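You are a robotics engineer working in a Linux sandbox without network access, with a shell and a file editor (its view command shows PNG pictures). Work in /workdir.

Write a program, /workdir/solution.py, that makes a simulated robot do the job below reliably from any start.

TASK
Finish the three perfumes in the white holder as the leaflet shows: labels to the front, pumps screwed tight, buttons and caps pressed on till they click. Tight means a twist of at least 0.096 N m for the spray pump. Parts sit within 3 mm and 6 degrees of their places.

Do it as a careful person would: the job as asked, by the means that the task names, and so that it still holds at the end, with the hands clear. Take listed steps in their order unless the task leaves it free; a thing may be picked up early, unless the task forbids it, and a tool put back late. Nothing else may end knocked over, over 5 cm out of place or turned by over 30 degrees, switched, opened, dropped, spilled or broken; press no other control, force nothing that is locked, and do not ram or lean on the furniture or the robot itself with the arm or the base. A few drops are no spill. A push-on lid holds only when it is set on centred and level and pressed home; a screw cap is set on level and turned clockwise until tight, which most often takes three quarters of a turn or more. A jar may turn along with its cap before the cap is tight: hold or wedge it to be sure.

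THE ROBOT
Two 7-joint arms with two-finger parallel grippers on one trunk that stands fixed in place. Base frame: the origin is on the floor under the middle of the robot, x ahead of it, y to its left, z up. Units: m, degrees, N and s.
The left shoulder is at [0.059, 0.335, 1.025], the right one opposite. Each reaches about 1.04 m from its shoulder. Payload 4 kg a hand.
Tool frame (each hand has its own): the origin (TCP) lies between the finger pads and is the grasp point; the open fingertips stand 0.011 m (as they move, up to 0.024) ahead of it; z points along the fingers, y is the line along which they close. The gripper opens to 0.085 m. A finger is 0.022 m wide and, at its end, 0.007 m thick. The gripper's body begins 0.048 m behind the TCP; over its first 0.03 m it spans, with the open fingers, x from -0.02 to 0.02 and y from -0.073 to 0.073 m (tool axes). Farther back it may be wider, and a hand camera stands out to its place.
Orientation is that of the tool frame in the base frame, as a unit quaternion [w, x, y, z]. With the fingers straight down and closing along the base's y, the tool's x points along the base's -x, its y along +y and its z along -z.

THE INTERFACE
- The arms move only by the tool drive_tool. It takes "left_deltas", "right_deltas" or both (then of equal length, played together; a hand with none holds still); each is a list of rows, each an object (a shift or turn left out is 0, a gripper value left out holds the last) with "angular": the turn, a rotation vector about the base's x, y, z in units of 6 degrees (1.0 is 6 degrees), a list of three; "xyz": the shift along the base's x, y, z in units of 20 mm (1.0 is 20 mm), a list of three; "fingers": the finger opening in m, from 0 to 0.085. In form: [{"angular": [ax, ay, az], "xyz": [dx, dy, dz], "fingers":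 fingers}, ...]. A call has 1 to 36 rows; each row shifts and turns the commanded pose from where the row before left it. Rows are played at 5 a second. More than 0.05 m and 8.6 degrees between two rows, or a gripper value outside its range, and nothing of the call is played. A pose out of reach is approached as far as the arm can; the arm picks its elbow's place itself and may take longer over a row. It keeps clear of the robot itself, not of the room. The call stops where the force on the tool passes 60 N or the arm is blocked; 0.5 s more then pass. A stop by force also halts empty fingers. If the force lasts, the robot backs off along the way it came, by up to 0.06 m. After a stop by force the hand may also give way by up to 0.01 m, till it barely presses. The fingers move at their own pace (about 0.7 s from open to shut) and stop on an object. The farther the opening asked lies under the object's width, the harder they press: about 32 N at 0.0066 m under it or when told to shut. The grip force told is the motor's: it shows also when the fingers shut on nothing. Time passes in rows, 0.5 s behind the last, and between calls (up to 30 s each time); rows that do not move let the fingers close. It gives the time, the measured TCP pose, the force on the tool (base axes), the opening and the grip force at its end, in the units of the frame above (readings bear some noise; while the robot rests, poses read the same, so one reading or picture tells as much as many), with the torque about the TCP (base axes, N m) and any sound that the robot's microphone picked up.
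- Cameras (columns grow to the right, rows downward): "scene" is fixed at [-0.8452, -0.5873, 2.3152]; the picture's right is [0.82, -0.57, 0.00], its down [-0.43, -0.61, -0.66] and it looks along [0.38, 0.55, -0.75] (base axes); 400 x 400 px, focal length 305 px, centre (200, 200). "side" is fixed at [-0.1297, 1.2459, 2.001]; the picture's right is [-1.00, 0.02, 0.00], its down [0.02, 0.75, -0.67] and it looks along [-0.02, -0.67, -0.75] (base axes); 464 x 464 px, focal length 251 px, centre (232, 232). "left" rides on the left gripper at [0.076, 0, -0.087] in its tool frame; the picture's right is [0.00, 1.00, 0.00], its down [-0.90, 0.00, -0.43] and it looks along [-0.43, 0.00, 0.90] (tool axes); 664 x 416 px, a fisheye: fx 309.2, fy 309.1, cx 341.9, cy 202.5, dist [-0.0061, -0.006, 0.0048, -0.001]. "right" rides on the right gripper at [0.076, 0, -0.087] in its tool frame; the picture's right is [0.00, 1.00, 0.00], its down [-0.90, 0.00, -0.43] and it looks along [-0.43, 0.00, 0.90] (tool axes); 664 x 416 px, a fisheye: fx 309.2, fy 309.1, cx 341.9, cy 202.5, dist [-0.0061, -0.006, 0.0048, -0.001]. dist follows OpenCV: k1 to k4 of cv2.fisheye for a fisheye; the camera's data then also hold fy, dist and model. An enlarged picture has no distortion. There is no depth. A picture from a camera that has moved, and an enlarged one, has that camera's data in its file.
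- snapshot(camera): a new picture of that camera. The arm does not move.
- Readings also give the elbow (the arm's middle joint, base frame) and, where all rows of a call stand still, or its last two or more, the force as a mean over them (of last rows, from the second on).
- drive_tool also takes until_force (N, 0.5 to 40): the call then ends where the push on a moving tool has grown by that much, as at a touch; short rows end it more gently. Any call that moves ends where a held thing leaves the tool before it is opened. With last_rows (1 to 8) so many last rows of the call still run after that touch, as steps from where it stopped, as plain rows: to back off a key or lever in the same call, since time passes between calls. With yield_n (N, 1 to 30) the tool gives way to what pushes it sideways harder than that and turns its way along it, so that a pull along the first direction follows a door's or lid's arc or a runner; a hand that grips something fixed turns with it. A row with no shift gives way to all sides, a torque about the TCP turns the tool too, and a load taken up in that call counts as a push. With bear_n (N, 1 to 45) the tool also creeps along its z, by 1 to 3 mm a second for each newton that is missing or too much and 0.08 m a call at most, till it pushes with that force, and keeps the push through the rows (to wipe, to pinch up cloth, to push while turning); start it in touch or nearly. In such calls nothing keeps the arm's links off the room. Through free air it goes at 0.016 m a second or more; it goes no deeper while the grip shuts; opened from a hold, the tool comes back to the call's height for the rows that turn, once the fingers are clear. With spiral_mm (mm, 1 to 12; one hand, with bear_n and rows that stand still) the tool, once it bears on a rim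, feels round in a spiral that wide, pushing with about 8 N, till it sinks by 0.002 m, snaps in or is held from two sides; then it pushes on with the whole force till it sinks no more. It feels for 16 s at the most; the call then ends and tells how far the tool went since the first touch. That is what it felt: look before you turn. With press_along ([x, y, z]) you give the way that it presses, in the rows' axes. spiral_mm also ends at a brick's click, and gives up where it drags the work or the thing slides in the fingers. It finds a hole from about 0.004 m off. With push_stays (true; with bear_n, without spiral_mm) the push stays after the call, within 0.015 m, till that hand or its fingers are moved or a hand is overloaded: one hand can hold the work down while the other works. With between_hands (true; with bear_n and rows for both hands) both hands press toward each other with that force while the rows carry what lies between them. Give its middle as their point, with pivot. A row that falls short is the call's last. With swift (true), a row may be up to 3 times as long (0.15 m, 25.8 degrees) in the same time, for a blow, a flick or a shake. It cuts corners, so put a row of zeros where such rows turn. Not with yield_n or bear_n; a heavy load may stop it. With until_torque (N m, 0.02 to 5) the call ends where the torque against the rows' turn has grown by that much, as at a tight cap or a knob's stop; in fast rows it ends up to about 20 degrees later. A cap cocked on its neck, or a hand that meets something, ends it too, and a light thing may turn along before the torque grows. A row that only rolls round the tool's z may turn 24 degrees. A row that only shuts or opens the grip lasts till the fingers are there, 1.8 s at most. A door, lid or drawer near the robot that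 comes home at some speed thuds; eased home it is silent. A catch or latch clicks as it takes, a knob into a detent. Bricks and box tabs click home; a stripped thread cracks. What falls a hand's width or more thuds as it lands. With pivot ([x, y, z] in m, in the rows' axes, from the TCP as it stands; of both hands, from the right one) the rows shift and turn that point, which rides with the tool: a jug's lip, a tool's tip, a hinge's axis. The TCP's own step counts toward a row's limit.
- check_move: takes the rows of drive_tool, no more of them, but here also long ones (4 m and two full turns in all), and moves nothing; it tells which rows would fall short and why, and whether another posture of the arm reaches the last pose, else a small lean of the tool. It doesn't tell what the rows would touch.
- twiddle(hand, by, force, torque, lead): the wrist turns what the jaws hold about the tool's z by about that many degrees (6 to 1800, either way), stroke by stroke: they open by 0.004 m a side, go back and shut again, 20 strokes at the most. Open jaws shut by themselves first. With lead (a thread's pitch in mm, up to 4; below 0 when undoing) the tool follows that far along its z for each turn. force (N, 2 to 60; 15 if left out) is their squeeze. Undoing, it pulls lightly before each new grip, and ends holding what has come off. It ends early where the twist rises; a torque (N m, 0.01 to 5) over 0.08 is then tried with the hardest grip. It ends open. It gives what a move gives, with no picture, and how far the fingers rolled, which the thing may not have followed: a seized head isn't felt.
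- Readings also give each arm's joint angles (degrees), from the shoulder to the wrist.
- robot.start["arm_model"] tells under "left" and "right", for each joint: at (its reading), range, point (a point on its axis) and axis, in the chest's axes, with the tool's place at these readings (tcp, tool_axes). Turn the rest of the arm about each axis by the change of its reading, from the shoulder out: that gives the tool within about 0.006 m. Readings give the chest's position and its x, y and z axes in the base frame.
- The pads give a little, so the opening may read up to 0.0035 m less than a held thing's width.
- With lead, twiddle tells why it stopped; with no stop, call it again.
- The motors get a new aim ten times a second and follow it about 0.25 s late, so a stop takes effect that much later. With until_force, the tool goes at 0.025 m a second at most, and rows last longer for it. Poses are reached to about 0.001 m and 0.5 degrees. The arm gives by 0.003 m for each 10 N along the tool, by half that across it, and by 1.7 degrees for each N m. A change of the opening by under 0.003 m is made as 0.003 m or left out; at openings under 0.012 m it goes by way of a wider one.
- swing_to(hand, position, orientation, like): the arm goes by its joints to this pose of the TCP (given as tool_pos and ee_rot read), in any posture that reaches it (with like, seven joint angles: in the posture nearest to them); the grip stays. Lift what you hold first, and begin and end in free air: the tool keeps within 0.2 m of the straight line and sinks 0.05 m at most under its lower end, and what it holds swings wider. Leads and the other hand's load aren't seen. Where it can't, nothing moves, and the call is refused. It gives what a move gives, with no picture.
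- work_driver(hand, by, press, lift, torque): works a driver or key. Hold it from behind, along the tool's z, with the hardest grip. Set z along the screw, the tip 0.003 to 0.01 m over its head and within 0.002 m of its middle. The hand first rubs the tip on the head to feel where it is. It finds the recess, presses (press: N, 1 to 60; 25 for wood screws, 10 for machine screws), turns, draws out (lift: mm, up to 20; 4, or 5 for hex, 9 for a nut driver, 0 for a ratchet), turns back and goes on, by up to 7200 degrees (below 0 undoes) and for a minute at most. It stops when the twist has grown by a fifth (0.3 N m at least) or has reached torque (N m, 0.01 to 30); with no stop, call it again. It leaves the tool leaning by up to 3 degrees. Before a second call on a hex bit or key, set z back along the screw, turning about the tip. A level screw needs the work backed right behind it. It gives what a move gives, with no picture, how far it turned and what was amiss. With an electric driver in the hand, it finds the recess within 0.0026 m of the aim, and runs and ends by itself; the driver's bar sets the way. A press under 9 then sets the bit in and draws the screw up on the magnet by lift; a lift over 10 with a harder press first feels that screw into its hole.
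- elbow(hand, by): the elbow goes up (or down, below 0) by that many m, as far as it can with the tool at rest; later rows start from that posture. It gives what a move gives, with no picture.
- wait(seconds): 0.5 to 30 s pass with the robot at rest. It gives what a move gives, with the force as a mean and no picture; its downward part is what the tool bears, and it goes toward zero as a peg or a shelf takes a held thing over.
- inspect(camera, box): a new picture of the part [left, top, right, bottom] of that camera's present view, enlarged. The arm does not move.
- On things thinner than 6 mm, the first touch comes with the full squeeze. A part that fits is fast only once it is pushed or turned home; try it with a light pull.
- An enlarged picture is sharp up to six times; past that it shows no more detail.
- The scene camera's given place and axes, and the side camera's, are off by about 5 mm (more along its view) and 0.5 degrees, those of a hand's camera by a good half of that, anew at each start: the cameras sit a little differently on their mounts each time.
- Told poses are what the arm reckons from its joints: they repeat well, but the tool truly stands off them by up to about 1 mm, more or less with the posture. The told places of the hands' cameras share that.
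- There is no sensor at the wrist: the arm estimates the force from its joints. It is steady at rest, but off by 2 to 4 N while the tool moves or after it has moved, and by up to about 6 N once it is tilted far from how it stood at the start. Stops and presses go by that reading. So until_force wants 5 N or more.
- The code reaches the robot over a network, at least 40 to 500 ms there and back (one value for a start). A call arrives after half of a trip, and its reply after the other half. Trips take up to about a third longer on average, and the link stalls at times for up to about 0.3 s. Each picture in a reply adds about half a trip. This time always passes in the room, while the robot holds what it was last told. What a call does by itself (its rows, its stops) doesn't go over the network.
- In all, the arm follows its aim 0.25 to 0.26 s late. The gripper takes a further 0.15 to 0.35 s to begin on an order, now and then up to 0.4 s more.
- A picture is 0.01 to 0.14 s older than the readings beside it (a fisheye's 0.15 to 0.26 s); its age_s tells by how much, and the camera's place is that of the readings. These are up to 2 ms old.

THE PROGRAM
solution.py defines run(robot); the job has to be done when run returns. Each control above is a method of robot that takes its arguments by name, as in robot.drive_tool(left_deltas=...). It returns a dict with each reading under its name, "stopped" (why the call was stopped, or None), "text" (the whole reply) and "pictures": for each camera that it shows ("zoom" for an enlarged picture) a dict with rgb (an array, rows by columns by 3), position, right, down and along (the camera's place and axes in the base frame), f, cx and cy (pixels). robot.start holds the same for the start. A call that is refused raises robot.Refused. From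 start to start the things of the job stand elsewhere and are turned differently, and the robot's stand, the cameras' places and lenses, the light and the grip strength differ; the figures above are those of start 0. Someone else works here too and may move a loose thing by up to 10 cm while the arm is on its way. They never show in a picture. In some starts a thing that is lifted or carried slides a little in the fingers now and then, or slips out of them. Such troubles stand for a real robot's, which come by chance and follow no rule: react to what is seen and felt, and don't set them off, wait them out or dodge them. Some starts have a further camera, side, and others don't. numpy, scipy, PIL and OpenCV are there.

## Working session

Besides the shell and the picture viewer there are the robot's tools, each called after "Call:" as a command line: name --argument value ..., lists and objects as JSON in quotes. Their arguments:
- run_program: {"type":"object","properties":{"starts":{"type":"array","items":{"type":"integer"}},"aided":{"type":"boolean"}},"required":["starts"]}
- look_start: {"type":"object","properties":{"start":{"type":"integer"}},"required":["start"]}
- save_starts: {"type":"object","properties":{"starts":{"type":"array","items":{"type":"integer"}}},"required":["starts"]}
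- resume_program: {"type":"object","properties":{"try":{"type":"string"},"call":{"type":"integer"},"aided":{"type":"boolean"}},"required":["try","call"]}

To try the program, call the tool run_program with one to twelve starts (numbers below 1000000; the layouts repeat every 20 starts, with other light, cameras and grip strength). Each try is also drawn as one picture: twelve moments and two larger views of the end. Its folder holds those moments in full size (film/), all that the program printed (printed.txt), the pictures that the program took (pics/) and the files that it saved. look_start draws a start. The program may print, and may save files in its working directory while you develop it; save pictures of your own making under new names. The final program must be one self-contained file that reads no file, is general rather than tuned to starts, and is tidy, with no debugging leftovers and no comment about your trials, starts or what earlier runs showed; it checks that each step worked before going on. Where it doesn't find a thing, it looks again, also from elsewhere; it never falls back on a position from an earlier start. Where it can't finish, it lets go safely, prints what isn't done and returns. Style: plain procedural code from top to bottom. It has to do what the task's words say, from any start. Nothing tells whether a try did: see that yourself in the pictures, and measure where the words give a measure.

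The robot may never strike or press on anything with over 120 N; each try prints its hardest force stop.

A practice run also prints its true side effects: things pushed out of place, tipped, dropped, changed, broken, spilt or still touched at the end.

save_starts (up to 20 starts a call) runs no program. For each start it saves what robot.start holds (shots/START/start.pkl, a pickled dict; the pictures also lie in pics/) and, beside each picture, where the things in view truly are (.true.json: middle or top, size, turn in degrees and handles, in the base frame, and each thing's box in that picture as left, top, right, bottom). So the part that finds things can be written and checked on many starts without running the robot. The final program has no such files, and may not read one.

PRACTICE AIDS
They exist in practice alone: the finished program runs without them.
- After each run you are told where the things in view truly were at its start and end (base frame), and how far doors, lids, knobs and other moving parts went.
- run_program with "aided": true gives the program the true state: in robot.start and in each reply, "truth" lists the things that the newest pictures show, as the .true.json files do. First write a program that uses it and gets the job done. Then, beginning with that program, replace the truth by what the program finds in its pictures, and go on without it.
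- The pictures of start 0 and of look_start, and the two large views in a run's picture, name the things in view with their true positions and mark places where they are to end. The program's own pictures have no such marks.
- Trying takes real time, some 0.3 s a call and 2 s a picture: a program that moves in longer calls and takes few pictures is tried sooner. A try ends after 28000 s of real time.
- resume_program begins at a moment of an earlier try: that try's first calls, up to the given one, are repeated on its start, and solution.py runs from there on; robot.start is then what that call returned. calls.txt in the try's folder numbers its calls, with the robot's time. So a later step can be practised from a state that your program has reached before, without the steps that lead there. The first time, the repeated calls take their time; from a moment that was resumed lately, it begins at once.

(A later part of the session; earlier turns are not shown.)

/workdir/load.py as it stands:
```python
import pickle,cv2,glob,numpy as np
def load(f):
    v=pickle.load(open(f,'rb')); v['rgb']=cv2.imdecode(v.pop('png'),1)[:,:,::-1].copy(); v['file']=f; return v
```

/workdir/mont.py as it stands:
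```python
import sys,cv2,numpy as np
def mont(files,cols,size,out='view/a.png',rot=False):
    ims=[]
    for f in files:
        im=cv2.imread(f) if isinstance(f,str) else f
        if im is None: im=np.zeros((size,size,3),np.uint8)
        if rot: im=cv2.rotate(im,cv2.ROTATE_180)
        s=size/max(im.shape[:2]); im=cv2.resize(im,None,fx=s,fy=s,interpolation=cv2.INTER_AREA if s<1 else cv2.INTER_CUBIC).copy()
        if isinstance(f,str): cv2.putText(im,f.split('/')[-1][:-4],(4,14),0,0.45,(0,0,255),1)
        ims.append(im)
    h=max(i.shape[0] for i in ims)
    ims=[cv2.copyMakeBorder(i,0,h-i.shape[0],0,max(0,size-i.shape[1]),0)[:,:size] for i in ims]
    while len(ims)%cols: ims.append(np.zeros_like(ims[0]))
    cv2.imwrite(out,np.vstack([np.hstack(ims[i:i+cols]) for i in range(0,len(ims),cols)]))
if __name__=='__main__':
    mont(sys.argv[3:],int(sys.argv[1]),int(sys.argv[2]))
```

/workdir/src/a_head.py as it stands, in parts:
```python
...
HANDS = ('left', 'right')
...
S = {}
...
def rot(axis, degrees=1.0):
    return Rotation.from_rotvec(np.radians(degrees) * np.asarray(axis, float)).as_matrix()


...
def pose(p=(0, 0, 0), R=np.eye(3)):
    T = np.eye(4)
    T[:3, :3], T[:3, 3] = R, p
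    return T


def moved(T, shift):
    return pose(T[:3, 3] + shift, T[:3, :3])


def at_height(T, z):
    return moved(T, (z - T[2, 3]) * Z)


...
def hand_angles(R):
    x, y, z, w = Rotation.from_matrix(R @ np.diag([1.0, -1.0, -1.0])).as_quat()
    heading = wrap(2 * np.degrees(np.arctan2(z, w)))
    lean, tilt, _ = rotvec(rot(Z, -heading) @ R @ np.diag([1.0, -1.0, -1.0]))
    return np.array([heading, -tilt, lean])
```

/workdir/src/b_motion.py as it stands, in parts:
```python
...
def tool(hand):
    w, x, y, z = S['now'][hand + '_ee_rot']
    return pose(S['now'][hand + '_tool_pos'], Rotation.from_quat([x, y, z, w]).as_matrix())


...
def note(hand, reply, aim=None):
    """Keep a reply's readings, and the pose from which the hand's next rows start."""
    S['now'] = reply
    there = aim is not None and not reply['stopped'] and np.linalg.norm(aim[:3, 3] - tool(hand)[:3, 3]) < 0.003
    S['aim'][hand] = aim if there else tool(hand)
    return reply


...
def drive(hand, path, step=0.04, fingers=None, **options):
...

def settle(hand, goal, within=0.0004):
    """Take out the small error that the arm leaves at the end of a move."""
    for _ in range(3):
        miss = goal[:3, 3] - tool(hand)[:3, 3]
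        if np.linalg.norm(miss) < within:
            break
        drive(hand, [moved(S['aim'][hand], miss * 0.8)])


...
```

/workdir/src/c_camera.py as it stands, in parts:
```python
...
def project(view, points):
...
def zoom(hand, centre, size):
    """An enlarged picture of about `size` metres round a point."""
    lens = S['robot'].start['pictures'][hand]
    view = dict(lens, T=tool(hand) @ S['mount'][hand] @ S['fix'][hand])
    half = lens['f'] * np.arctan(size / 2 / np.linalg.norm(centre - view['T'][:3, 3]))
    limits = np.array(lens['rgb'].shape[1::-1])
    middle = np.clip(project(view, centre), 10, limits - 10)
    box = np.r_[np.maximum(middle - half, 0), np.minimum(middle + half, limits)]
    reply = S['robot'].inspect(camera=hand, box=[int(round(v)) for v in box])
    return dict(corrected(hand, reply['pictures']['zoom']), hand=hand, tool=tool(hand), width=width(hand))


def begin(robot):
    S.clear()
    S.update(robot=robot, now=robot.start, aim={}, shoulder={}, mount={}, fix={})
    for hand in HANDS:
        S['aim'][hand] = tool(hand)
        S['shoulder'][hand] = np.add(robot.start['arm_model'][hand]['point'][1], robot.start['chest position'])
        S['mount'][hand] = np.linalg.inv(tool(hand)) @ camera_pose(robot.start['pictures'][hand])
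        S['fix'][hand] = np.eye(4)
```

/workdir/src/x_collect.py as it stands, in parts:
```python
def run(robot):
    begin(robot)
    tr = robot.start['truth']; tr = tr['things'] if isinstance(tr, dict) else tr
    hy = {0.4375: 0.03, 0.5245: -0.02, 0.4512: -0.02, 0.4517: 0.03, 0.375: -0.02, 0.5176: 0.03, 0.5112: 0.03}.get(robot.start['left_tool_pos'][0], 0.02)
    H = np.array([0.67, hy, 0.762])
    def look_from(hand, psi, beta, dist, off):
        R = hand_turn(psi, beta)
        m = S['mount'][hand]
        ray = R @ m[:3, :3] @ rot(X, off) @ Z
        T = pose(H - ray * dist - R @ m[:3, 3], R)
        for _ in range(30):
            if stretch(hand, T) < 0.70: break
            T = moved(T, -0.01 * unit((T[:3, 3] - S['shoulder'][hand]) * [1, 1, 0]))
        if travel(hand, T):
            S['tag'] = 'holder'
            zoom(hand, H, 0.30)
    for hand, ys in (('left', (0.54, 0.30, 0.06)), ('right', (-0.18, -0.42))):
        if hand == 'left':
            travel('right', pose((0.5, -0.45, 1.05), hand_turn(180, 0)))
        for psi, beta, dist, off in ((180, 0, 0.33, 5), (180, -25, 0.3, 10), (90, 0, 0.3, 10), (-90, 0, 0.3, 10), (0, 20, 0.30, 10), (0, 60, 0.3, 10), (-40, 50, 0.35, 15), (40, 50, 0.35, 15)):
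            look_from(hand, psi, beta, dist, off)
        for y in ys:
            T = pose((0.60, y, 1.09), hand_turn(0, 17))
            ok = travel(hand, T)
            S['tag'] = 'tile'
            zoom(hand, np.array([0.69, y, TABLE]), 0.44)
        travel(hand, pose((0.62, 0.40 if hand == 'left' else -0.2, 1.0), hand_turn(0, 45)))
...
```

View /workdir/view/a.png

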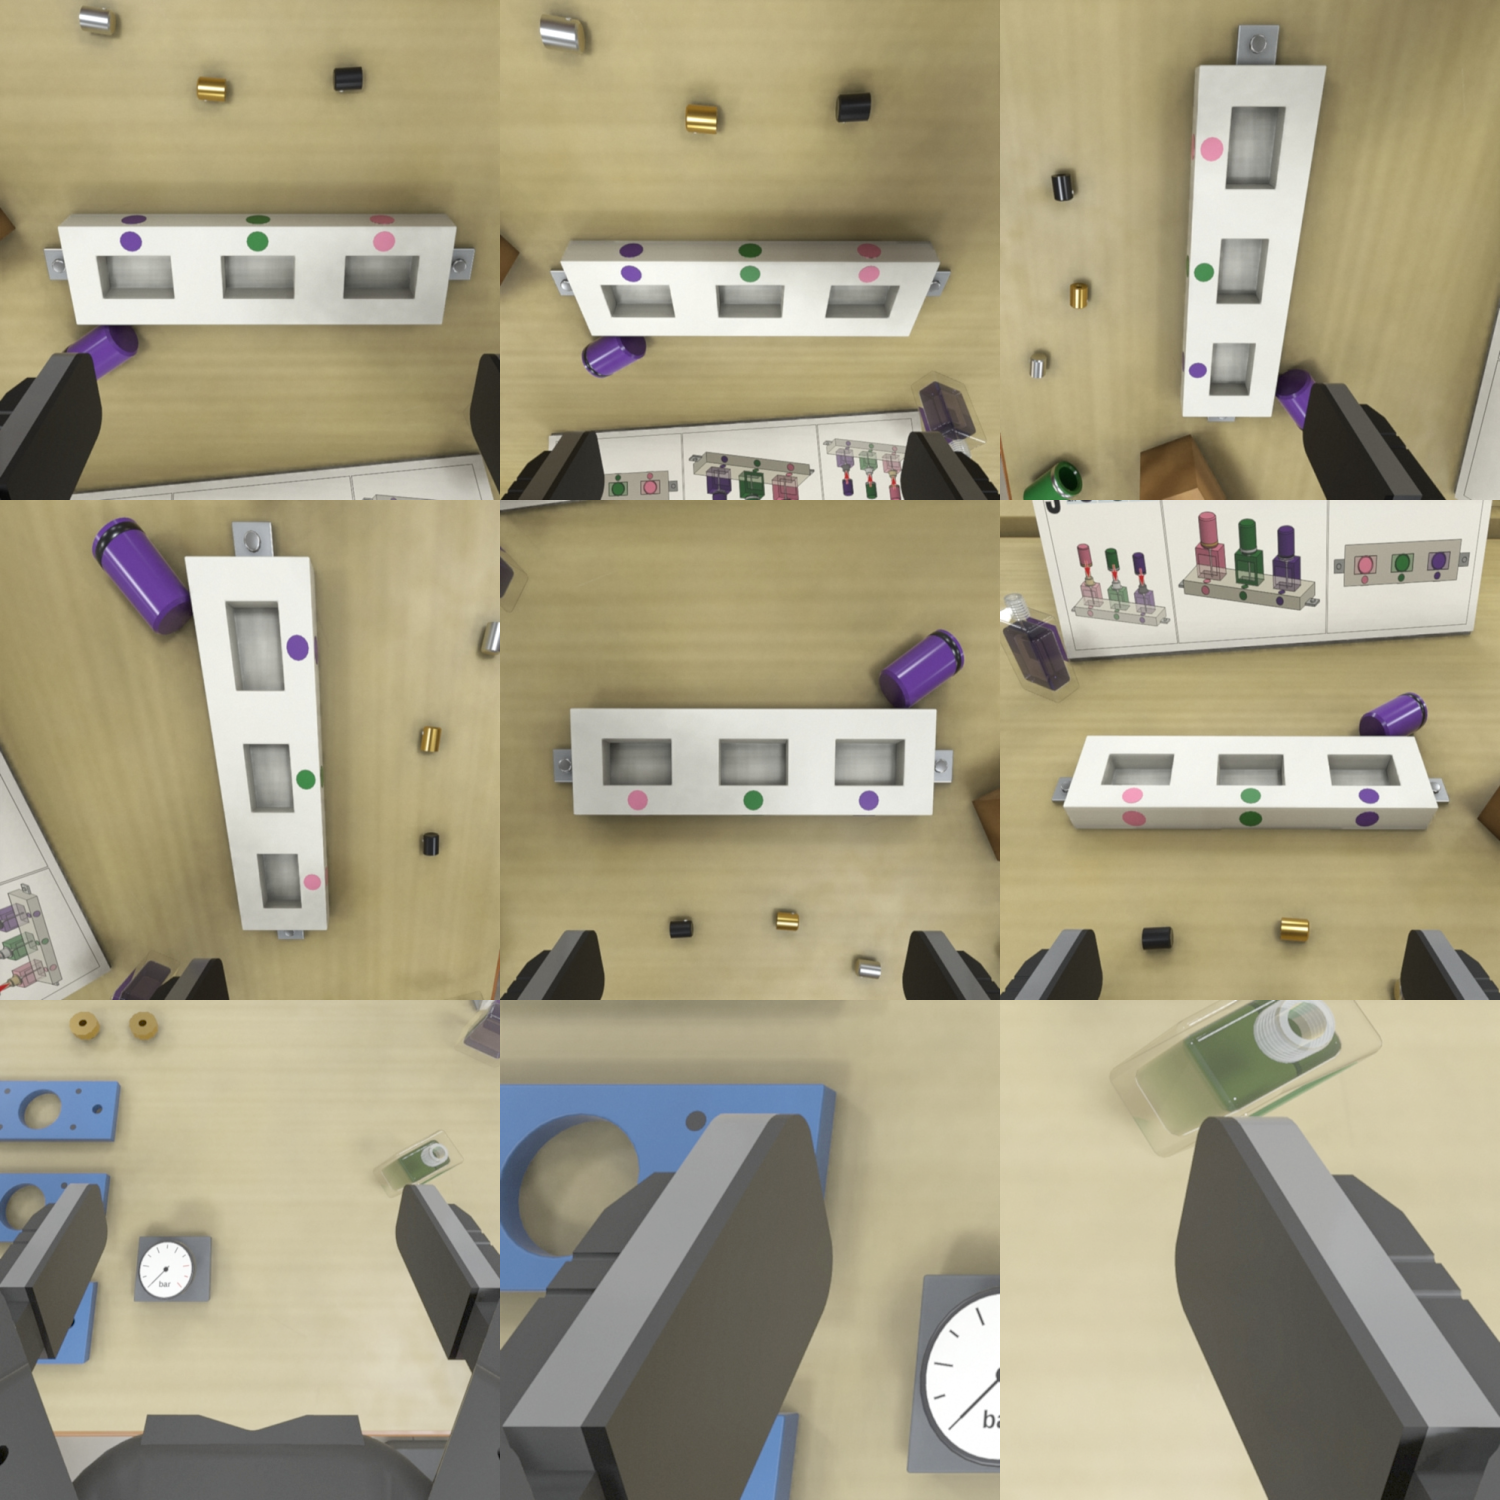

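```bash
cd /workdir; cat > dev.py <<'EOF'
import sys,glob,os
for f in sorted(glob.glob('/workdir/src/[a-m]_*.py')): exec(compile(open(f).read(),f,'exec'),globals())
from load import load
from mont import mont
EOF
cat > cal.py <<'EOF'
from dev import *
import pickle
def dots(v,H):
    out={}
    lab=cv2.cvtColor(v['rgb'],cv2.COLOR_RGB2LAB).astype(float)
    for k in (-1,0,1):
        P=H+[-0.025,0.08*k,0]
        u=project(v,P); s=v['f']/np.linalg.norm(P-v['T'][:3,3])
        # rectify on top plane
        g=np.arange(-0.014,0.014,0.0002); A,B=np.meshgrid(g,g,indexing='ij')
        pts=P+np.stack([A,B,0*A],-1); uv=project(v,pts)
        if uv.min()<0 or uv.max()>663: continue
        im=cv2.remap(lab.astype(np.float32),*uv.astype(np.float32).transpose(2,0,1),cv2.INTER_LINEAR)
        ref=np.median(im[im[...,0]>np.percentile(im[...,0],70)],0)
        ch=np.linalg.norm(im[...,1:]-ref[1:],axis=-1)
        m=(ch>0.5*np.percentile(ch,97)).astype(np.uint8)
        n,l,st,c=cv2.connectedComponentsWithStats(m)
        best=[i for i in range(1,n) if 2900<st[i,4]<4400 and abs(st[i,2]-st[i,3])<4]
        if not best: continue
        i=best[0]; Q=P+[g[0]+c[i][1]*0.0002,g[0]+c[i][0]*0.0002,0]
        out[k]=(project(v,Q),Q,np.sqrt(st[i,4]/np.pi)*0.2)
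    return out
res={}
for s,hy in ((4,-0.02),(6,-0.02),(7,0.03)):
    vs=[load(f) for f in sorted(glob.glob(f'runs/007_start{s}/v*.pkl'))]
    for hand in HANDS:
        obs=[]
        for v in vs:
            if v['hand']==hand and v['tag'] in ('holder','tile'):
                for k,(u,Q,r) in dots(v,np.array([0.678,hy,0.762])).items(): obs.append((v,k,u,Q,r))
        def resid(x):
            F=pose(x[:3],rot(x[3:6])); o=[]
            for v,k,u,_,_ in obs:
                P=x[6:9]+k*x[10]*rot(Z,x[9])@Y
                w=dict(v,T=v['T']@F); o.append((project(w,P)-u)*np.linalg.norm(P-v['T'][:3,3])/v['f']*1000)
            return np.ravel(o)
        r=least_squares(resid,[0,0,0,0,0,0,0.653,hy,0.762,0,0.08],x_scale=[1e-3]*3+[.1]*3+[1e-3]*3+[.1,1e-3],loss='soft_l1',f_scale=0.5)
        print(s,hand,len(obs),np.round(r.x[:3]*1000,2),np.round(r.x[3:6],2),np.round(r.x[6:],4),'rms',np.round(np.sqrt(np.mean(r.fun**2)),2),'r',np.round(np.mean([o[4] for o in obs]),2))
        res[s,hand]=r.x
pickle.dump(res,open('cal.pkl','wb'))
EOF
python3 cal.py
```

```text
4 left 21 [-0.2  -4.7   7.89] [-0.39 -0.03 -0.57] [ 0.6583 -0.0208  0.764   0.5058  0.0789] rms 0.67 r 6.79
4 right 6 [-21.44 -41.08 144.29] [-0.07 -1.43  2.91] [ 6.8680e-01  2.8000e-03  6.1420e-01 -3.2766e+00  7.9600e-02] rms 0.0 r 6.73
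6 left 8 [   0.48  124.65 -287.24] [-0.03 -0.05 -0.52] [ 0.666  -0.0236  1.0368  0.4483  0.0889] rms 0.04 r 6.64
6 right 17 [ 3.3  -7.79  3.65] [-0.5  -0.84  0.31] [ 0.6601 -0.0218  0.7655 -0.5392  0.0792] rms 0.42 r 6.88
7 left 13 [ 0.43 -0.48 -2.52] [-0.54  0.17 -0.24] [0.659  0.0291 0.7642 0.1548 0.0806] rms 0.18 r 6.8
7 right 17 [ 1.04 -4.13  1.55] [-0.73  0.26  0.62] [ 0.6585  0.0304  0.763  -0.4502  0.0809] rms 0.44 r 7.02
```

```bash
cd /workdir; python3 - <<'EOF'
import re
s=open('cal.py').read()
s=s.replace("g=np.arange(-0.014,0.014,0.0002)","g=np.arange(-0.02,0.02,0.0002)").replace("P=H+[-0.025,0.08*k,0]","P=H+[-0.019,0.08*k,0]").replace("0.678,hy,0.762","0.678,hy,0.764")
s=s.replace("""        ch=np.linalg.norm(im[...,1:]-ref[1:],axis=-1)
        m=(ch>0.5*np.percentile(ch,97)).astype(np.uint8)""","""        col=np.median(im[85:115,85:115].reshape(-1,3),0); d=col-ref
        if np.linalg.norm(d[1:])<12: continue
        t=((im-ref)@d)/(d@d); perp=np.linalg.norm((im-ref-t[...,None]*d)[...,1:],axis=-1)
        m=((t>0.5)&(perp<0.45*np.linalg.norm(d[1:]))).astype(np.uint8)
        m=cv2.morphologyEx(m,cv2.MORPH_OPEN,np.ones((5,5),np.uint8))""")
s=s.replace("2900<st[i,4]<4400 and abs(st[i,2]-st[i,3])<4","3200<st[i,4]<4400 and abs(st[i,2]-st[i,3])<5 and l[100,100]==i")
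s=s.replace("P=x[6:9]+k*x[10]*rot","P=x[6:9]+k*0.08*rot").replace("0.762,0,0.08],x_scale=[1e-3]*3+[.1]*3+[1e-3]*3+[.1,1e-3]","0.762,0],x_scale=[1e-3]*3+[.1]*3+[1e-3]*3+[.1]")
open('cal.py','w').write(s)
EOF
python3 cal.py
```

```text
4 left 27 [ 0.   -3.19  4.33] [-0.17 -0.11 -0.24] [ 0.6586 -0.0212  0.7648  0.2059] rms 0.75 r 6.99
4 right 25 [ 4.82  6.24 -3.11] [ 0.88 -1.13 -0.73] [ 0.6604 -0.0205  0.7667  0.3445] rms 0.82 r 6.91
6 left 27 [ 2.32 -1.27 -7.35] [-0.56 -0.31 -0.45] [ 0.661  -0.0202  0.7644  0.23  ] rms 0.46 r 6.79
6 right 26 [ 2.21 -4.69  3.22] [-0.09 -0.7   0.25] [ 0.66   -0.0209  0.7639 -0.458 ] rms 0.81 r 6.99
7 left 28 [ 3.15  0.67 -1.35] [-0.32 -0.36 -0.18] [ 0.6587  0.0291  0.765  -0.0422] rms 0.36 r 6.92
7 right 26 [ 4.51 -2.05  5.4 ] [-0.23 -0.25  0.37] [ 0.659   0.0299  0.7635 -0.4211] rms 0.67 r 6.99
```

```bash
cd /workdir; cat >> cal.py <<'EOF'
        if s==4 and hand=='right' or s==7 and hand=='left':
            f=r.fun.reshape(-1,2); last=None
            for (v,k,u,Q,rr),e in zip(obs,f):
                if v is not last: print('\n  ',v['file'][-8:],np.round(hand_angles(v['tool'][:3,:3])),np.round((np.linalg.inv(v['tool'])@v['T'])[:3,3]*1000,1),end=' '); last=v
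                print(k,np.round(e,2),end=' ')
            print()
EOF
python3 - <<'EOF'
s=open('/workdir/cal.py').read()
s=s.replace("pickle.dump(res,open('cal.pkl','wb'))\n","")+"pickle.dump(res,open('cal.pkl','wb'))\n"
open('/workdir/cal.py','w').write(s)
EOF
python3 cal.py | grep -v '^[46] left\|^[67] right'
```

```text
4 right 25 [ 4.82  6.24 -3.11] [ 0.88 -1.13 -0.73] [ 0.6604 -0.0205  0.7667  0.3445] rms 0.82 r 6.91

   v015.pkl [180.  -0.   0.] [ 76.7   0.5 -86.2] -1 [-0.03 -1.22] 0 [-0.04 -1.15] 1 [ 0.68 -1.08] 
   v016.pkl [180. -25.  -0.] [ 76.3   0.9 -86.8] -1 [-0.79  0.85] 0 [-1.42  0.84] 1 [-1.37  1.12] 
   v017.pkl [90. -0.  0.] [ 77.4  -0.4 -86.2] -1 [0.62 1.08] 0 [0.35 0.21] 1 [-0.01 -0.04] 
   v018.pkl [-90.  -0.   0.] [ 75.6  -0.  -86.5] -1 [ 0.63 -0.58] 0 [ 0.75 -0.05] 1 [1.01 0.96] 
   v019.pkl [-0. 20. -0.] [ 76.2  -1.  -86.7] -1 [-0.36 -0.99] 0 [-0.98 -0.89] 1 [-0.97 -0.85] 
   v020.pkl [-0. 60.  0.] [ 76.   -0.8 -86.9] -1 [0.67 0.35] 0 [0.63 0.31] 1 [1.28 0.2 ] 
   v021.pkl [-40.  50.   0.] [ 76.4  -0.4 -87. ] -1 [0.09 1.99] 0 [-0.18  1.06] 1 [-0.48  0.14] 
   v022.pkl [40. 50.  1.] [ 76.5  -0.6 -86.7] -1 [-0.74 -1.59] 0 [-0.56 -0.96] 1 [0.17 0.22] 
   v023.pkl [-0. 17.  0.] [ 76.7  -0.7 -85.6] -1 [ 0.09 -0.5 ] 
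7 left 28 [ 3.15  0.67 -1.35] [-0.32 -0.36 -0.18] [ 0.6587  0.0291  0.765  -0.0422] rms 0.36 r 6.92

   v001.pkl [-180.    0.    0.] [ 76.3  -0.4 -86.8] -1 [ 0.45 -0.13] 0 [ 0.31 -0.11] 1 [0.56 0.02] 
   v002.pkl [-180.  -25.    0.] [ 75.4  -0.  -87.2] -1 [-0.08 -0.11] 0 [-0.28 -0.29] 1 [-0.16 -0.13] 
   v003.pkl [90.  0.  0.] [ 76.    0.3 -87.6] -1 [-0.28  0.13] 0 [-0.32  0.41] 1 [-0.46  0.58] 
   v004.pkl [-90.  -0.  -0.] [ 76.3  -0.5 -87.1] -1 [0.12 0.08] 0 [0.17 0.13] 1 [0.21 0.16] 
   v005.pkl [ 0. 20. -0.] [ 76.7   0.7 -87.3] -1 [-0.04 -0.17] 0 [-0.27 -0.05] 1 [-0.21  0.06] 
   v006.pkl [ 0. 60. -0.] [ 77.2   0.4 -86.3] -1 [ 0.81 -0.49] 0 [ 0.29 -0.35] 1 [ 0.22 -0.55] 
   v007.pkl [-40.  50.   0.] [ 77.1   0.2 -86.9] -1 [-0.16  0.12] 0 [-0.47  0.28] 1 [-0.62  0.1 ] 
   v008.pkl [40. 50. -0.] [ 77.1   0.5 -87.5] -1 [0.28 0.69] 0 [0.37 0.3 ] 1 [0.67 0.11] 
   v010.pkl [-0. 17.  0.] [ 77.1   0.1 -87.6] 1 [0.88 0.14] 
   v011.pkl [-0. 17.  0.] [ 76.7  -0.  -87.6] -1 [-0.49 -0.41] 0 [-0.55 -0.29] 1 [-0.49 -0.15] 
```

```bash
cd /workdir; python3 - <<'EOF'
s=open('src/c_camera.py').read()
s=s.replace('''    lens = S['robot'].start['pictures'][hand]
''','''    rest(hand)
    lens = S['robot'].start['pictures'][hand]
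''')
open('src/c_camera.py','w').write(s)
s=open('src/b_motion.py').read()
s=s.replace('''    S['now'] = reply
''','''    S['now'], S['still'] = reply, False
''')
s=s.replace('''def settle(''','''def rest(hand):
    """Let the arm come to a standstill before a picture or a fine reading."""
    if not S['still']:
        note(hand, S['robot'].wait(seconds=0.7), S['aim'][hand])
        S['still'] = True


def settle(''')
s=s.replace('''    for _ in range(3):
        miss''','''    for _ in range(3):
        rest(hand)
        miss''')
open('src/b_motion.py','w').write(s)
s=open('src/c_camera.py').read().replace("now=robot.start, aim","now=robot.start, still=True, aim")
open('src/c_camera.py','w').write(s)
s=open('src/x_collect.py').read()
s=s.replace(".get(robot.start['left_tool_pos'][0], 0.02)",".get(robot.start['left_tool_pos'][0])").replace("H = np.array([0.67, hy, 0.762])","H = np.array([0.67, hy or 0, 0.762])").replace("            look_from(hand, psi, beta, dist, off)","            if hy is not None: look_from(hand, psi, beta, dist * (1.3 if beta in (-25, 20) else 0.8 if beta >= 50 else 1), off)")
s=s.replace("    tr = robot.start['truth']; tr = tr['things'] if isinstance(tr, dict) else tr\n","").replace("        if hand == 'left':\n","        if hand == 'left' and 0:\n")
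s=s.replace("    for hand, ys in","    drive('right', [at_height(moved(tool('right'), -0.15 * Y), 1.05)])\n    for hand, ys in")
open('src/x_collect.py','w').write(s)
EOF
cat src/a_head.py src/b_motion.py src/c_camera.py src/dbg.py src/x_collect.py > solution.py
```

```text
(no output)
```

Call:
run_program --starts '[9,10,16,8,2,5,13,0]'

```text
start 9: the program ran to its end; ended at 132 s after 104 calls; force stops 0; side effects: none; picture: runs/008_start9/film.png
truly, at the start (base frame, m): square bottle middle [0.65, 0.378, 0.78], turned 139.0 degrees; square bottle middle [0.751, 0.238, 0.78], turned 16.0 degrees; square bottle middle [0.711, 0.301, 0.78], turned -35.0 degrees; spray pump middle [0.586, -0.392, 0.757], turned -16.0 degrees; spray button middle [0.522, 0.048, 0.746], turned 93.0 degrees; tall overcap middle [0.72, -0.288, 0.756], turned 8.0 degrees; spray pump middle [0.554, -0.109, 0.758], turned 158.0 degrees; spray button middle [0.612, -0.039, 0.748], turned -93.0 degrees; tall overcap middle [0.509, -0.368, 0.756], turned -173.0 degrees; spray pump middle [0.589, -0.277, 0.787], turned -95.0 degrees; spray button middle [0.632, 0.221, 0.746], turned -155.0 degrees; tall overcap middle [0.652, -0.124, 0.756], turned -59.0 degrees; pump rest middle [0.589, -0.277, 0.77], turned -95.0 degrees; pressure gauge middle [0.605, 0.515, 0.766], turned -90.0 degrees; gauge rest middle [0.605, 0.515, 0.748], turned -90.0 degrees
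truly, at the end (base frame, m): square bottle middle [0.65, 0.378, 0.78], turned 139.0 degrees; square bottle middle [0.751, 0.238, 0.78], turned 16.0 degrees; square bottle middle [0.711, 0.301, 0.78], turned -35.0 degrees; spray pump middle [0.586, -0.392, 0.757], turned -16.0 degrees; spray button middle [0.522, 0.048, 0.746], turned 93.0 degrees; tall overcap middle [0.72, -0.288, 0.756], turned 8.0 degrees; spray pump middle [0.554, -0.109, 0.758], turned 158.0 degrees; spray button middle [0.612, -0.039, 0.748], turned -93.0 degrees; tall overcap middle [0.509, -0.368, 0.756], turned -173.0 degrees; spray pump middle [0.589, -0.277, 0.787], turned -95.0 degrees; spray button middle [0.632, 0.221, 0.746], turned -155.0 degrees; tall overcap middle [0.652, -0.124, 0.756], turned -59.0 degrees; pressure gauge middle [0.605, 0.515, 0.766], turned -90.0 degrees; gauge rest middle [0.605, 0.515, 0.748], turned -90.0 degrees; pump rest middle [0.589, -0.277, 0.77], turned -95.0 degrees; inlet frame middle [0.565, 0.65, 0.746], turned -90.0 degrees

start 10: the program ran to its end; ended at 142 s after 103 calls; force stops 0; side effects: none; picture: runs/008_start10/film.png
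truly, at the start (base frame, m): square bottle middle [0.653, 0.209, 0.78], turned 143.0 degrees; square bottle middle [0.555, 0.146, 0.78], turned 30.0 degrees; square bottle middle [0.768, 0.197, 0.78], turned -52.0 degrees; spray pump middle [0.584, -0.42, 0.787], turned -87.0 degrees; spray button middle [0.569, -0.142, 0.748], turned -127.0 degrees; tall overcap middle [0.697, -0.339, 0.756], turned 30.0 degrees; spray pump middle [0.549, -0.27, 0.758], turned 161.0 degrees; spray button middle [0.547, -0.206, 0.746], turned 99.0 degrees; tall overcap middle [0.519, -0.418, 0.756], turned -3.0 degrees; spray pump middle [0.581, -0.362, 0.787], turned -87.0 degrees; spray button middle [0.533, -0.032, 0.748], turned -64.0 degrees; tall overcap middle [0.653, -0.424, 0.756], turned 64.0 degrees; pump rest middle [0.581, -0.362, 0.77], turned -87.0 degrees
truly, at the end (base frame, m): square bottle middle [0.653, 0.209, 0.78], turned 143.0 degrees; square bottle middle [0.555, 0.146, 0.78], turned 30.0 degrees; square bottle middle [0.768, 0.197, 0.78], turned -52.0 degrees; spray pump middle [0.584, -0.42, 0.787], turned -87.0 degrees; spray button middle [0.569, -0.142, 0.748], turned -127.0 degrees; tall overcap middle [0.697, -0.339, 0.756], turned 30.0 degrees; spray pump middle [0.549, -0.27, 0.758], turned 161.0 degrees; spray button middle [0.547, -0.206, 0.746], turned 99.0 degrees; tall overcap middle [0.519, -0.418, 0.756], turned -3.0 degrees; spray pump middle [0.581, -0.362, 0.787], turned -87.0 degrees; spray button middle [0.533, -0.032, 0.748], turned -64.0 degrees; tall overcap middle [0.653, -0.424, 0.756], turned 64.0 degrees; pressure gauge middle [0.605, 0.465, 0.766], turned -90.0 degrees; pump rest middle [0.581, -0.362, 0.77], turned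 -87.0 degrees; gauge rest middle [0.605, 0.465, 0.748], turned -90.0 degrees; inlet frame middle [0.565, 0.6, 0.746], turned -90.0 degrees

start 16: the program ran to its end; ended at 121 s after 104 calls; force stops 0; side effects: none; picture: runs/008_start16/film.png
truly, at the start (base frame, m): square bottle middle [0.689, 0.338, 0.78], turned 112.0 degrees; square bottle middle [0.558, 0.149, 0.78], turned 8.0 degrees; square bottle middle [0.594, 0.332, 0.78], turned -75.0 degrees; spray pump middle [0.558, -0.369, 0.787], turned -93.0 degrees; spray button middle [0.533, -0.044, 0.746], turned -22.0 degrees; tall overcap middle [0.744, -0.122, 0.756], turned 56.0 degrees; spray pump middle [0.589, -0.154, 0.758], turned 134.0 degrees; spray button middle [0.571, 0.018, 0.746], turned 3.0 degrees; tall overcap middle [0.746, -0.23, 0.756], turned 22.0 degrees; spray pump middle [0.564, -0.253, 0.787], turned -107.0 degrees; spray button middle [0.566, 0.055, 0.746], turned 5.0 degrees; tall overcap middle [0.662, -0.182, 0.756], turned -179.0 degrees; pump rest middle [0.562, -0.311, 0.77], turned -93.0 degrees; pressure gauge middle [0.605, 0.515, 0.766], turned -90.0 degrees; gauge rest middle [0.605, 0.515, 0.748], turned -90.0 degrees
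truly, at the end (base frame, m): square bottle middle [0.689, 0.338, 0.78], turned 112.0 degrees; square bottle middle [0.558, 0.149, 0.78], turned 8.0 degrees; square bottle middle [0.594, 0.332, 0.78], turned -75.0 degrees; spray pump middle [0.558, -0.369, 0.787], turned -93.0 degrees; spray button middle [0.533, -0.044, 0.746], turned -22.0 degrees; tall overcap middle [0.744, -0.122, 0.756], turned 56.0 degrees; spray pump middle [0.589, -0.154, 0.758], turned 134.0 degrees; spray button middle [0.571, 0.018, 0.746], turned 3.0 degrees; tall overcap middle [0.746, -0.23, 0.756], turned 22.0 degrees; spray pump middle [0.564, -0.253, 0.787], turned -107.0 degrees; spray button middle [0.566, 0.055, 0.746], turned 5.0 degrees; tall overcap middle [0.662, -0.182, 0.756], turned -179.0 degrees; pressure gauge middle [0.605, 0.515, 0.766], turned -90.0 degrees; pump rest middle [0.562, -0.311, 0.77], turned -93.0 degrees; gauge rest middle [0.605, 0.515, 0.748], turned -90.0 degrees; inlet frame middle [0.565, 0.65, 0.746], turned -90.0 degrees

start 8: the program ran to its end; ended at 46 s after 38 calls; force stops 0; side effects: none; picture: runs/008_start8/film.png
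truly, at the start (base frame, m): square bottle middle [0.634, 0.322, 0.78], turned 36.0 degrees; square bottle middle [0.764, 0.147, 0.78], turned 118.0 degrees; square bottle middle [0.698, 0.439, 0.78], turned -97.0 degrees; spray pump middle [0.547, -0.272, 0.787], turned -96.0 degrees; spray button middle [0.562, 0.101, 0.746], turned 100.0 degrees; tall overcap middle [0.755, -0.205, 0.756], turned -127.0 degrees; spray pump middle [0.616, 0.05, 0.758], turned -63.0 degrees; spray button middle [0.543, 0.038, 0.746], turned -98.0 degrees; tall overcap middle [0.625, -0.031, 0.756], turned -28.0 degrees; spray pump middle [0.553, -0.214, 0.787], turned -96.0 degrees; spray button middle [0.596, 0.196, 0.746], turned 39.0 degrees; tall overcap middle [0.51, 0.09, 0.756], turned -120.0 degrees; pump rest middle [0.553, -0.214, 0.77], turned -96.0 degrees
truly, at the end (base frame, m): square bottle middle [0.634, 0.322, 0.78], turned 36.0 degrees; square bottle middle [0.764, 0.147, 0.78], turned 118.0 degrees; square bottle middle [0.698, 0.439, 0.78], turned -97.0 degrees; spray pump middle [0.547, -0.272, 0.787], turned -96.0 degrees; spray button middle [0.562, 0.101, 0.746], turned 100.0 degrees; tall overcap middle [0.755, -0.205, 0.756], turned -127.0 degrees; spray pump middle [0.616, 0.05, 0.758], turned -63.0 degrees; spray button middle [0.543, 0.038, 0.746], turned -98.0 degrees; tall overcap middle [0.625, -0.031, 0.756], turned -28.0 degrees; spray pump middle [0.553, -0.214, 0.787], turned -96.0 degrees; spray button middle [0.596, 0.196, 0.746], turned 39.0 degrees; tall overcap middle [0.51, 0.09, 0.756], turned -120.0 degrees; pressure gauge middle [0.605, 0.615, 0.766], turned -90.0 degrees; gauge rest middle [0.605, 0.615, 0.748], turned -90.0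 degrees; pump rest middle [0.553, -0.214, 0.77], turned -96.0 degrees; inlet frame middle [0.565, 0.75, 0.746], turned -90.0 degrees

start 2: the program ran to its end; ended at 51 s after 40 calls; force stops 0; side effects: none; picture: runs/008_start2/film.png
truly, at the start (base frame, m): square bottle middle [0.749, -0.01, 0.78], turned -27.0 degrees; square bottle middle [0.767, 0.228, 0.78], turned -146.0 degrees; square bottle middle [0.625, 0.101, 0.78], turned 157.0 degrees; spray pump middle [0.556, -0.469, 0.787], turned -85.0 degrees; spray button middle [0.619, -0.065, 0.748], turned -61.0 degrees; tall overcap middle [0.723, -0.275, 0.756], turned -152.0 degrees; spray pump middle [0.547, -0.212, 0.757], turned -130.0 degrees; spray button middle [0.531, -0.128, 0.746], turned -128.0 degrees; tall overcap middle [0.722, -0.404, 0.756], turned -61.0 degrees; spray pump middle [0.582, -0.279, 0.758], turned -59.0 degrees; spray button middle [0.566, -0.015, 0.748], turned -66.0 degrees; tall overcap middle [0.809, -0.12, 0.756], turned 58.0 degrees; pump rest middle [0.55, -0.411, 0.77], turned -85.0 degrees
truly, at the end (base frame, m): square bottle middle [0.749, -0.01, 0.78], turned -27.0 degrees; square bottle middle [0.767, 0.228, 0.78], turned -146.0 degrees; square bottle middle [0.625, 0.101, 0.78], turned 157.0 degrees; spray pump middle [0.556, -0.469, 0.787], turned -85.0 degrees; spray button middle [0.619, -0.065, 0.748], turned -61.0 degrees; tall overcap middle [0.723, -0.275, 0.756], turned -152.0 degrees; spray pump middle [0.547, -0.212, 0.757], turned -130.0 degrees; spray button middle [0.531, -0.128, 0.746], turned -128.0 degrees; tall overcap middle [0.722, -0.404, 0.756], turned -61.0 degrees; spray pump middle [0.582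, -0.279, 0.758], turned -59.0 degrees; spray button middle [0.566, -0.015, 0.748], turned -66.0 degrees; tall overcap middle [0.809, -0.12, 0.756], turned 58.0 degrees; pump rest middle [0.55, -0.411, 0.77], turned -85.0 degrees; pressure gauge middle [0.605, 0.415, 0.766], turned -90.0 degrees; gauge rest middle [0.605, 0.415, 0.748], turned -90.0 degrees; inlet frame middle [0.565, 0.55, 0.746], turned -90.0 degrees

start 5: the program ran to its end; ended at 57 s after 40 calls; force stops 0; side effects: none; picture: runs/008_start5/film.png
truly, at the start (base frame, m): square bottle middle [0.854, 0.311, 0.78], turned 103.0 degrees; square bottle middle [0.66, 0.29, 0.78], turned -148.0 degrees; square bottle middle [0.524, 0.246, 0.78], turned 124.0 degrees; spray pump middle [0.609, -0.321, 0.757], turned -135.0 degrees; spray button middle [0.61, 0.196, 0.748], turned -68.0 degrees; tall overcap middle [0.711, -0.19, 0.756], turned -121.0 degrees; spray pump middle [0.56, -0.097, 0.758], turned -153.0 degrees; spray button middle [0.594, 0.061, 0.748], turned -58.0 degrees; tall overcap middle [0.635, -0.167, 0.756], turned -109.0 degrees; spray pump middle [0.568, -0.194, 0.787], turned -87.0 degrees; spray button middle [0.536, 0.057, 0.746], turned 71.0 degrees; tall overcap middle [0.546, -0.036, 0.756], turned -163.0 degrees; pump rest middle [0.568, -0.194, 0.77], turned -87.0 degrees; leaflet middle [0.856, -0.02, 0.873], turned -90.0 degrees
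truly, at the end (base frame, m): square bottle middle [0.854, 0.311, 0.78], turned 103.0 degrees; square bottle middle [0.66, 0.29, 0.78], turned -148.0 degrees; square bottle middle [0.524, 0.246, 0.78], turned 124.0 degrees; spray pump middle [0.609, -0.321, 0.757], turned -135.0 degrees; spray button middle [0.61, 0.196, 0.748], turned -68.0 degrees; tall overcap middle [0.711, -0.19, 0.756], turned -121.0 degrees; spray pump middle [0.56, -0.097, 0.758], turned -153.0 degrees; spray button middle [0.594, 0.061, 0.748], turned -58.0 degrees; tall overcap middle [0.635, -0.167, 0.756], turned -109.0 degrees; spray pump middle [0.568, -0.194, 0.787], turned -87.0 degrees; spray button middle [0.536, 0.057, 0.746], turned 71.0 degrees; tall overcap middle [0.546, -0.036, 0.756], turned -163.0 degrees; pressure gauge middle [0.605, 0.565, 0.766], turned -90.0 degrees; gauge rest middle [0.605, 0.565, 0.748], turned -90.0 degrees; pump rest middle [0.568, -0.194, 0.77], turned -87.0 degrees; inlet frame middle [0.565, 0.7, 0.746], turned -90.0 degrees

start 13: the program ran to its end; ended at 45 s after 39 calls; force stops 0; side effects: none; picture: runs/008_start13/film.png
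truly, at the start (base frame, m): square bottle middle [0.79, 0.163, 0.78], turned -87.0 degrees; square bottle middle [0.712, 0.399, 0.78], turned 95.0 degrees; square bottle middle [0.552, 0.167, 0.78], turned 118.0 degrees; spray pump middle [0.561, -0.306, 0.757], turned -81.0 degrees; spray button middle [0.521, -0.019, 0.746], turned -124.0 degrees; tall overcap middle [0.609, -0.051, 0.756], turned 48.0 degrees; spray pump middle [0.56, -0.17, 0.758], turned -172.0 degrees; spray button middle [0.556, -0.053, 0.746], turned 172.0 degrees; tall overcap middle [0.775, -0.097, 0.756], turned -98.0 degrees; spray pump middle [0.696, -0.174, 0.787], turned -87.0 degrees; spray button middle [0.602, 0.123, 0.746], turned 152.0 degrees; tall overcap middle [0.587, 0.049, 0.756], turned -52.0 degrees; pump rest middle [0.696, -0.174, 0.77], turned -87.0 degrees
truly, at the end (base frame, m): square bottle middle [0.79, 0.163, 0.78], turned -87.0 degrees; square bottle middle [0.712, 0.399, 0.78], turned 95.0 degrees; square bottle middle [0.552, 0.167, 0.78], turned 118.0 degrees; spray pump middle [0.561, -0.306, 0.757], turned -81.0 degrees; spray button middle [0.521, -0.019, 0.746], turned -124.0 degrees; tall overcap middle [0.609, -0.051, 0.756], turned 48.0 degrees; spray pump middle [0.56, -0.17, 0.758], turned -172.0 degrees; spray button middle [0.556, -0.053, 0.746], turned 172.0 degrees; tall overcap middle [0.775, -0.097, 0.756], turned -98.0 degrees; spray pump middle [0.696, -0.174, 0.787], turned -87.0 degrees; spray button middle [0.602, 0.123, 0.746], turned 152.0 degrees; tall overcap middle [0.587, 0.049, 0.756], turned -52.0 degrees; pressure gauge middle [0.605, 0.565, 0.766], turned -90.0 degrees; gauge rest middle [0.605, 0.565, 0.748], turned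 -90.0 degrees; inlet frame middle [0.565, 0.7, 0.746], turned -90.0 degrees; inlet frame middle [0.655, 0.7, 0.746], turned -90.0 degrees

start 0: the program ran to its end; ended at 44 s after 37 calls; force stops 0; side effects: none; picture: runs/008_start0/film.png
truly, at the start (base frame, m): square bottle middle [0.78, 0.209, 0.78], turned -178.0 degrees; square bottle middle [0.613, 0.537, 0.78], turned -172.0 degrees; square bottle middle [0.611, 0.6, 0.78], turned 16.0 degrees; spray pump middle [0.539, -0.154, 0.787], turned -94.0 degrees; spray button middle [0.545, 0.279, 0.748], turned -57.0 degrees; tall overcap middle [0.668, -0.116, 0.756], turned 134.0 degrees; spray pump middle [0.579, 0.067, 0.757], turned -81.0 degrees; spray button middle [0.569, 0.167, 0.748], turned -61.0 degrees; tall overcap middle [0.683, 0.026, 0.756], turned 174.0 degrees; spray pump middle [0.543, -0.096, 0.787], turned -94.0 degrees; spray button middle [0.616, 0.24, 0.746], turned 130.0 degrees; tall overcap middle [0.745, -0.093, 0.756], turned -113.0 degrees; pump rest middle [0.543, -0.096, 0.77], turned -94.0 degrees
truly, at the end (base frame, m): square bottle middle [0.78, 0.209, 0.78], turned -178.0 degrees; square bottle middle [0.613, 0.537, 0.78], turned -172.0 degrees; square bottle middle [0.611, 0.6, 0.78], turned 16.0 degrees; spray pump middle [0.539, -0.154, 0.787], turned -94.0 degrees; spray button middle [0.545, 0.279, 0.748], turned -57.0 degrees; tall overcap middle [0.668, -0.116, 0.756], turned 134.0 degrees; spray pump middle [0.579, 0.067, 0.757], turned -81.0 degrees; spray button middle [0.569, 0.167, 0.748], turned -61.0 degrees; tall overcap middle [0.683, 0.026, 0.756], turned 174.0 degrees; spray pump middle [0.543, -0.096, 0.787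], turned -94.0 degrees; spray button middle [0.616, 0.24, 0.746], turned 130.0 degrees; tall overcap middle [0.745, -0.093, 0.756], turned -113.0 degrees; pressure gauge middle [0.605, 0.715, 0.766], turned -90.0 degrees; gauge rest middle [0.605, 0.715, 0.748], turned -90.0 degrees
```

```bash
cd /workdir; sed -i 's/((4,-0.02),(6,-0.02),(7,0.03))/((9,0.03),(10,-0.02),(16,0.03))/; s/007_start/008_start/; s/if s==4 and hand==.right. or s==7 and hand==.left./if s==9 and hand=="right"/' cal.py; python3 cal.py
```

```text
9 left 28 [-2.34 -0.97  0.43] [0.06 0.43 0.16] [0.6588 0.0298 0.7652 0.0066] rms 0.27 r 6.95
9 right 16 [ 0.18 -0.2   7.73] [-0.48 -0.14  0.17] [ 0.6604  0.0307  0.7641 -0.2176] rms 0.21 r 7.09

   v015.pkl [180.  -0.  -0.] [ 76.1   0.4 -86.9] -1 [0.28 0.33] 0 [0.2  0.29] 1 [0.24 0.3 ] 
   v016.pkl [180. -25.  -0.] [ 75.8   0.9 -86.7] -1 [-0.18  0.11] 0 [-0.17 -0.05] 1 [-0.12 -0.24] 
   v017.pkl [90.  0.  0.] [ 77.3   0.5 -86.9] -1 [-0.58 -0.24] 
   v018.pkl [-90.   0.   0.] [ 75.4  -0.3 -86.6] -1 [0.06 0.03] 0 [ 0.1  -0.11] 1 [ 0.08 -0.41] 
   v019.pkl [-0. 20. -0.] [ 77.   -0.7 -86.2] -1 [0.05 0.15] 0 [0.05 0.13] 1 [0.19 0.1 ] 
   v021.pkl [-40.  50.   0.] [ 76.1  -0.9 -86.6] 0 [-0.04 -0.1 ] 1 [-0.14 -0.05] 
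   v023.pkl [ 0. 17.  0.] [ 76.9  -0.4 -86.8] -1 [-0.16 -0.24] 
10 left 18 [-1.87  2.24  7.03] [-0.07  0.13  0.12] [ 0.6594 -0.0208  0.7651 -0.0566] rms 0.1 r 7.05
10 right 25 [-2.12  0.58 -1.03] [-0.04  0.43  0.09] [ 0.6578 -0.02    0.7649 -0.029 ] rms 0.22 r 6.89
16 left 28 [ 0.15 -0.41 -4.98] [-0.12 -0.28 -0.32] [0.6587 0.0297 0.7653 0.0046] rms 0.13 r 6.84
16 right 26 [-0.85  2.84  0.89] [ 0.18 -0.08  0.02] [ 0.6596  0.0293  0.7645 -0.0667] rms 0.19 r 6.98
```

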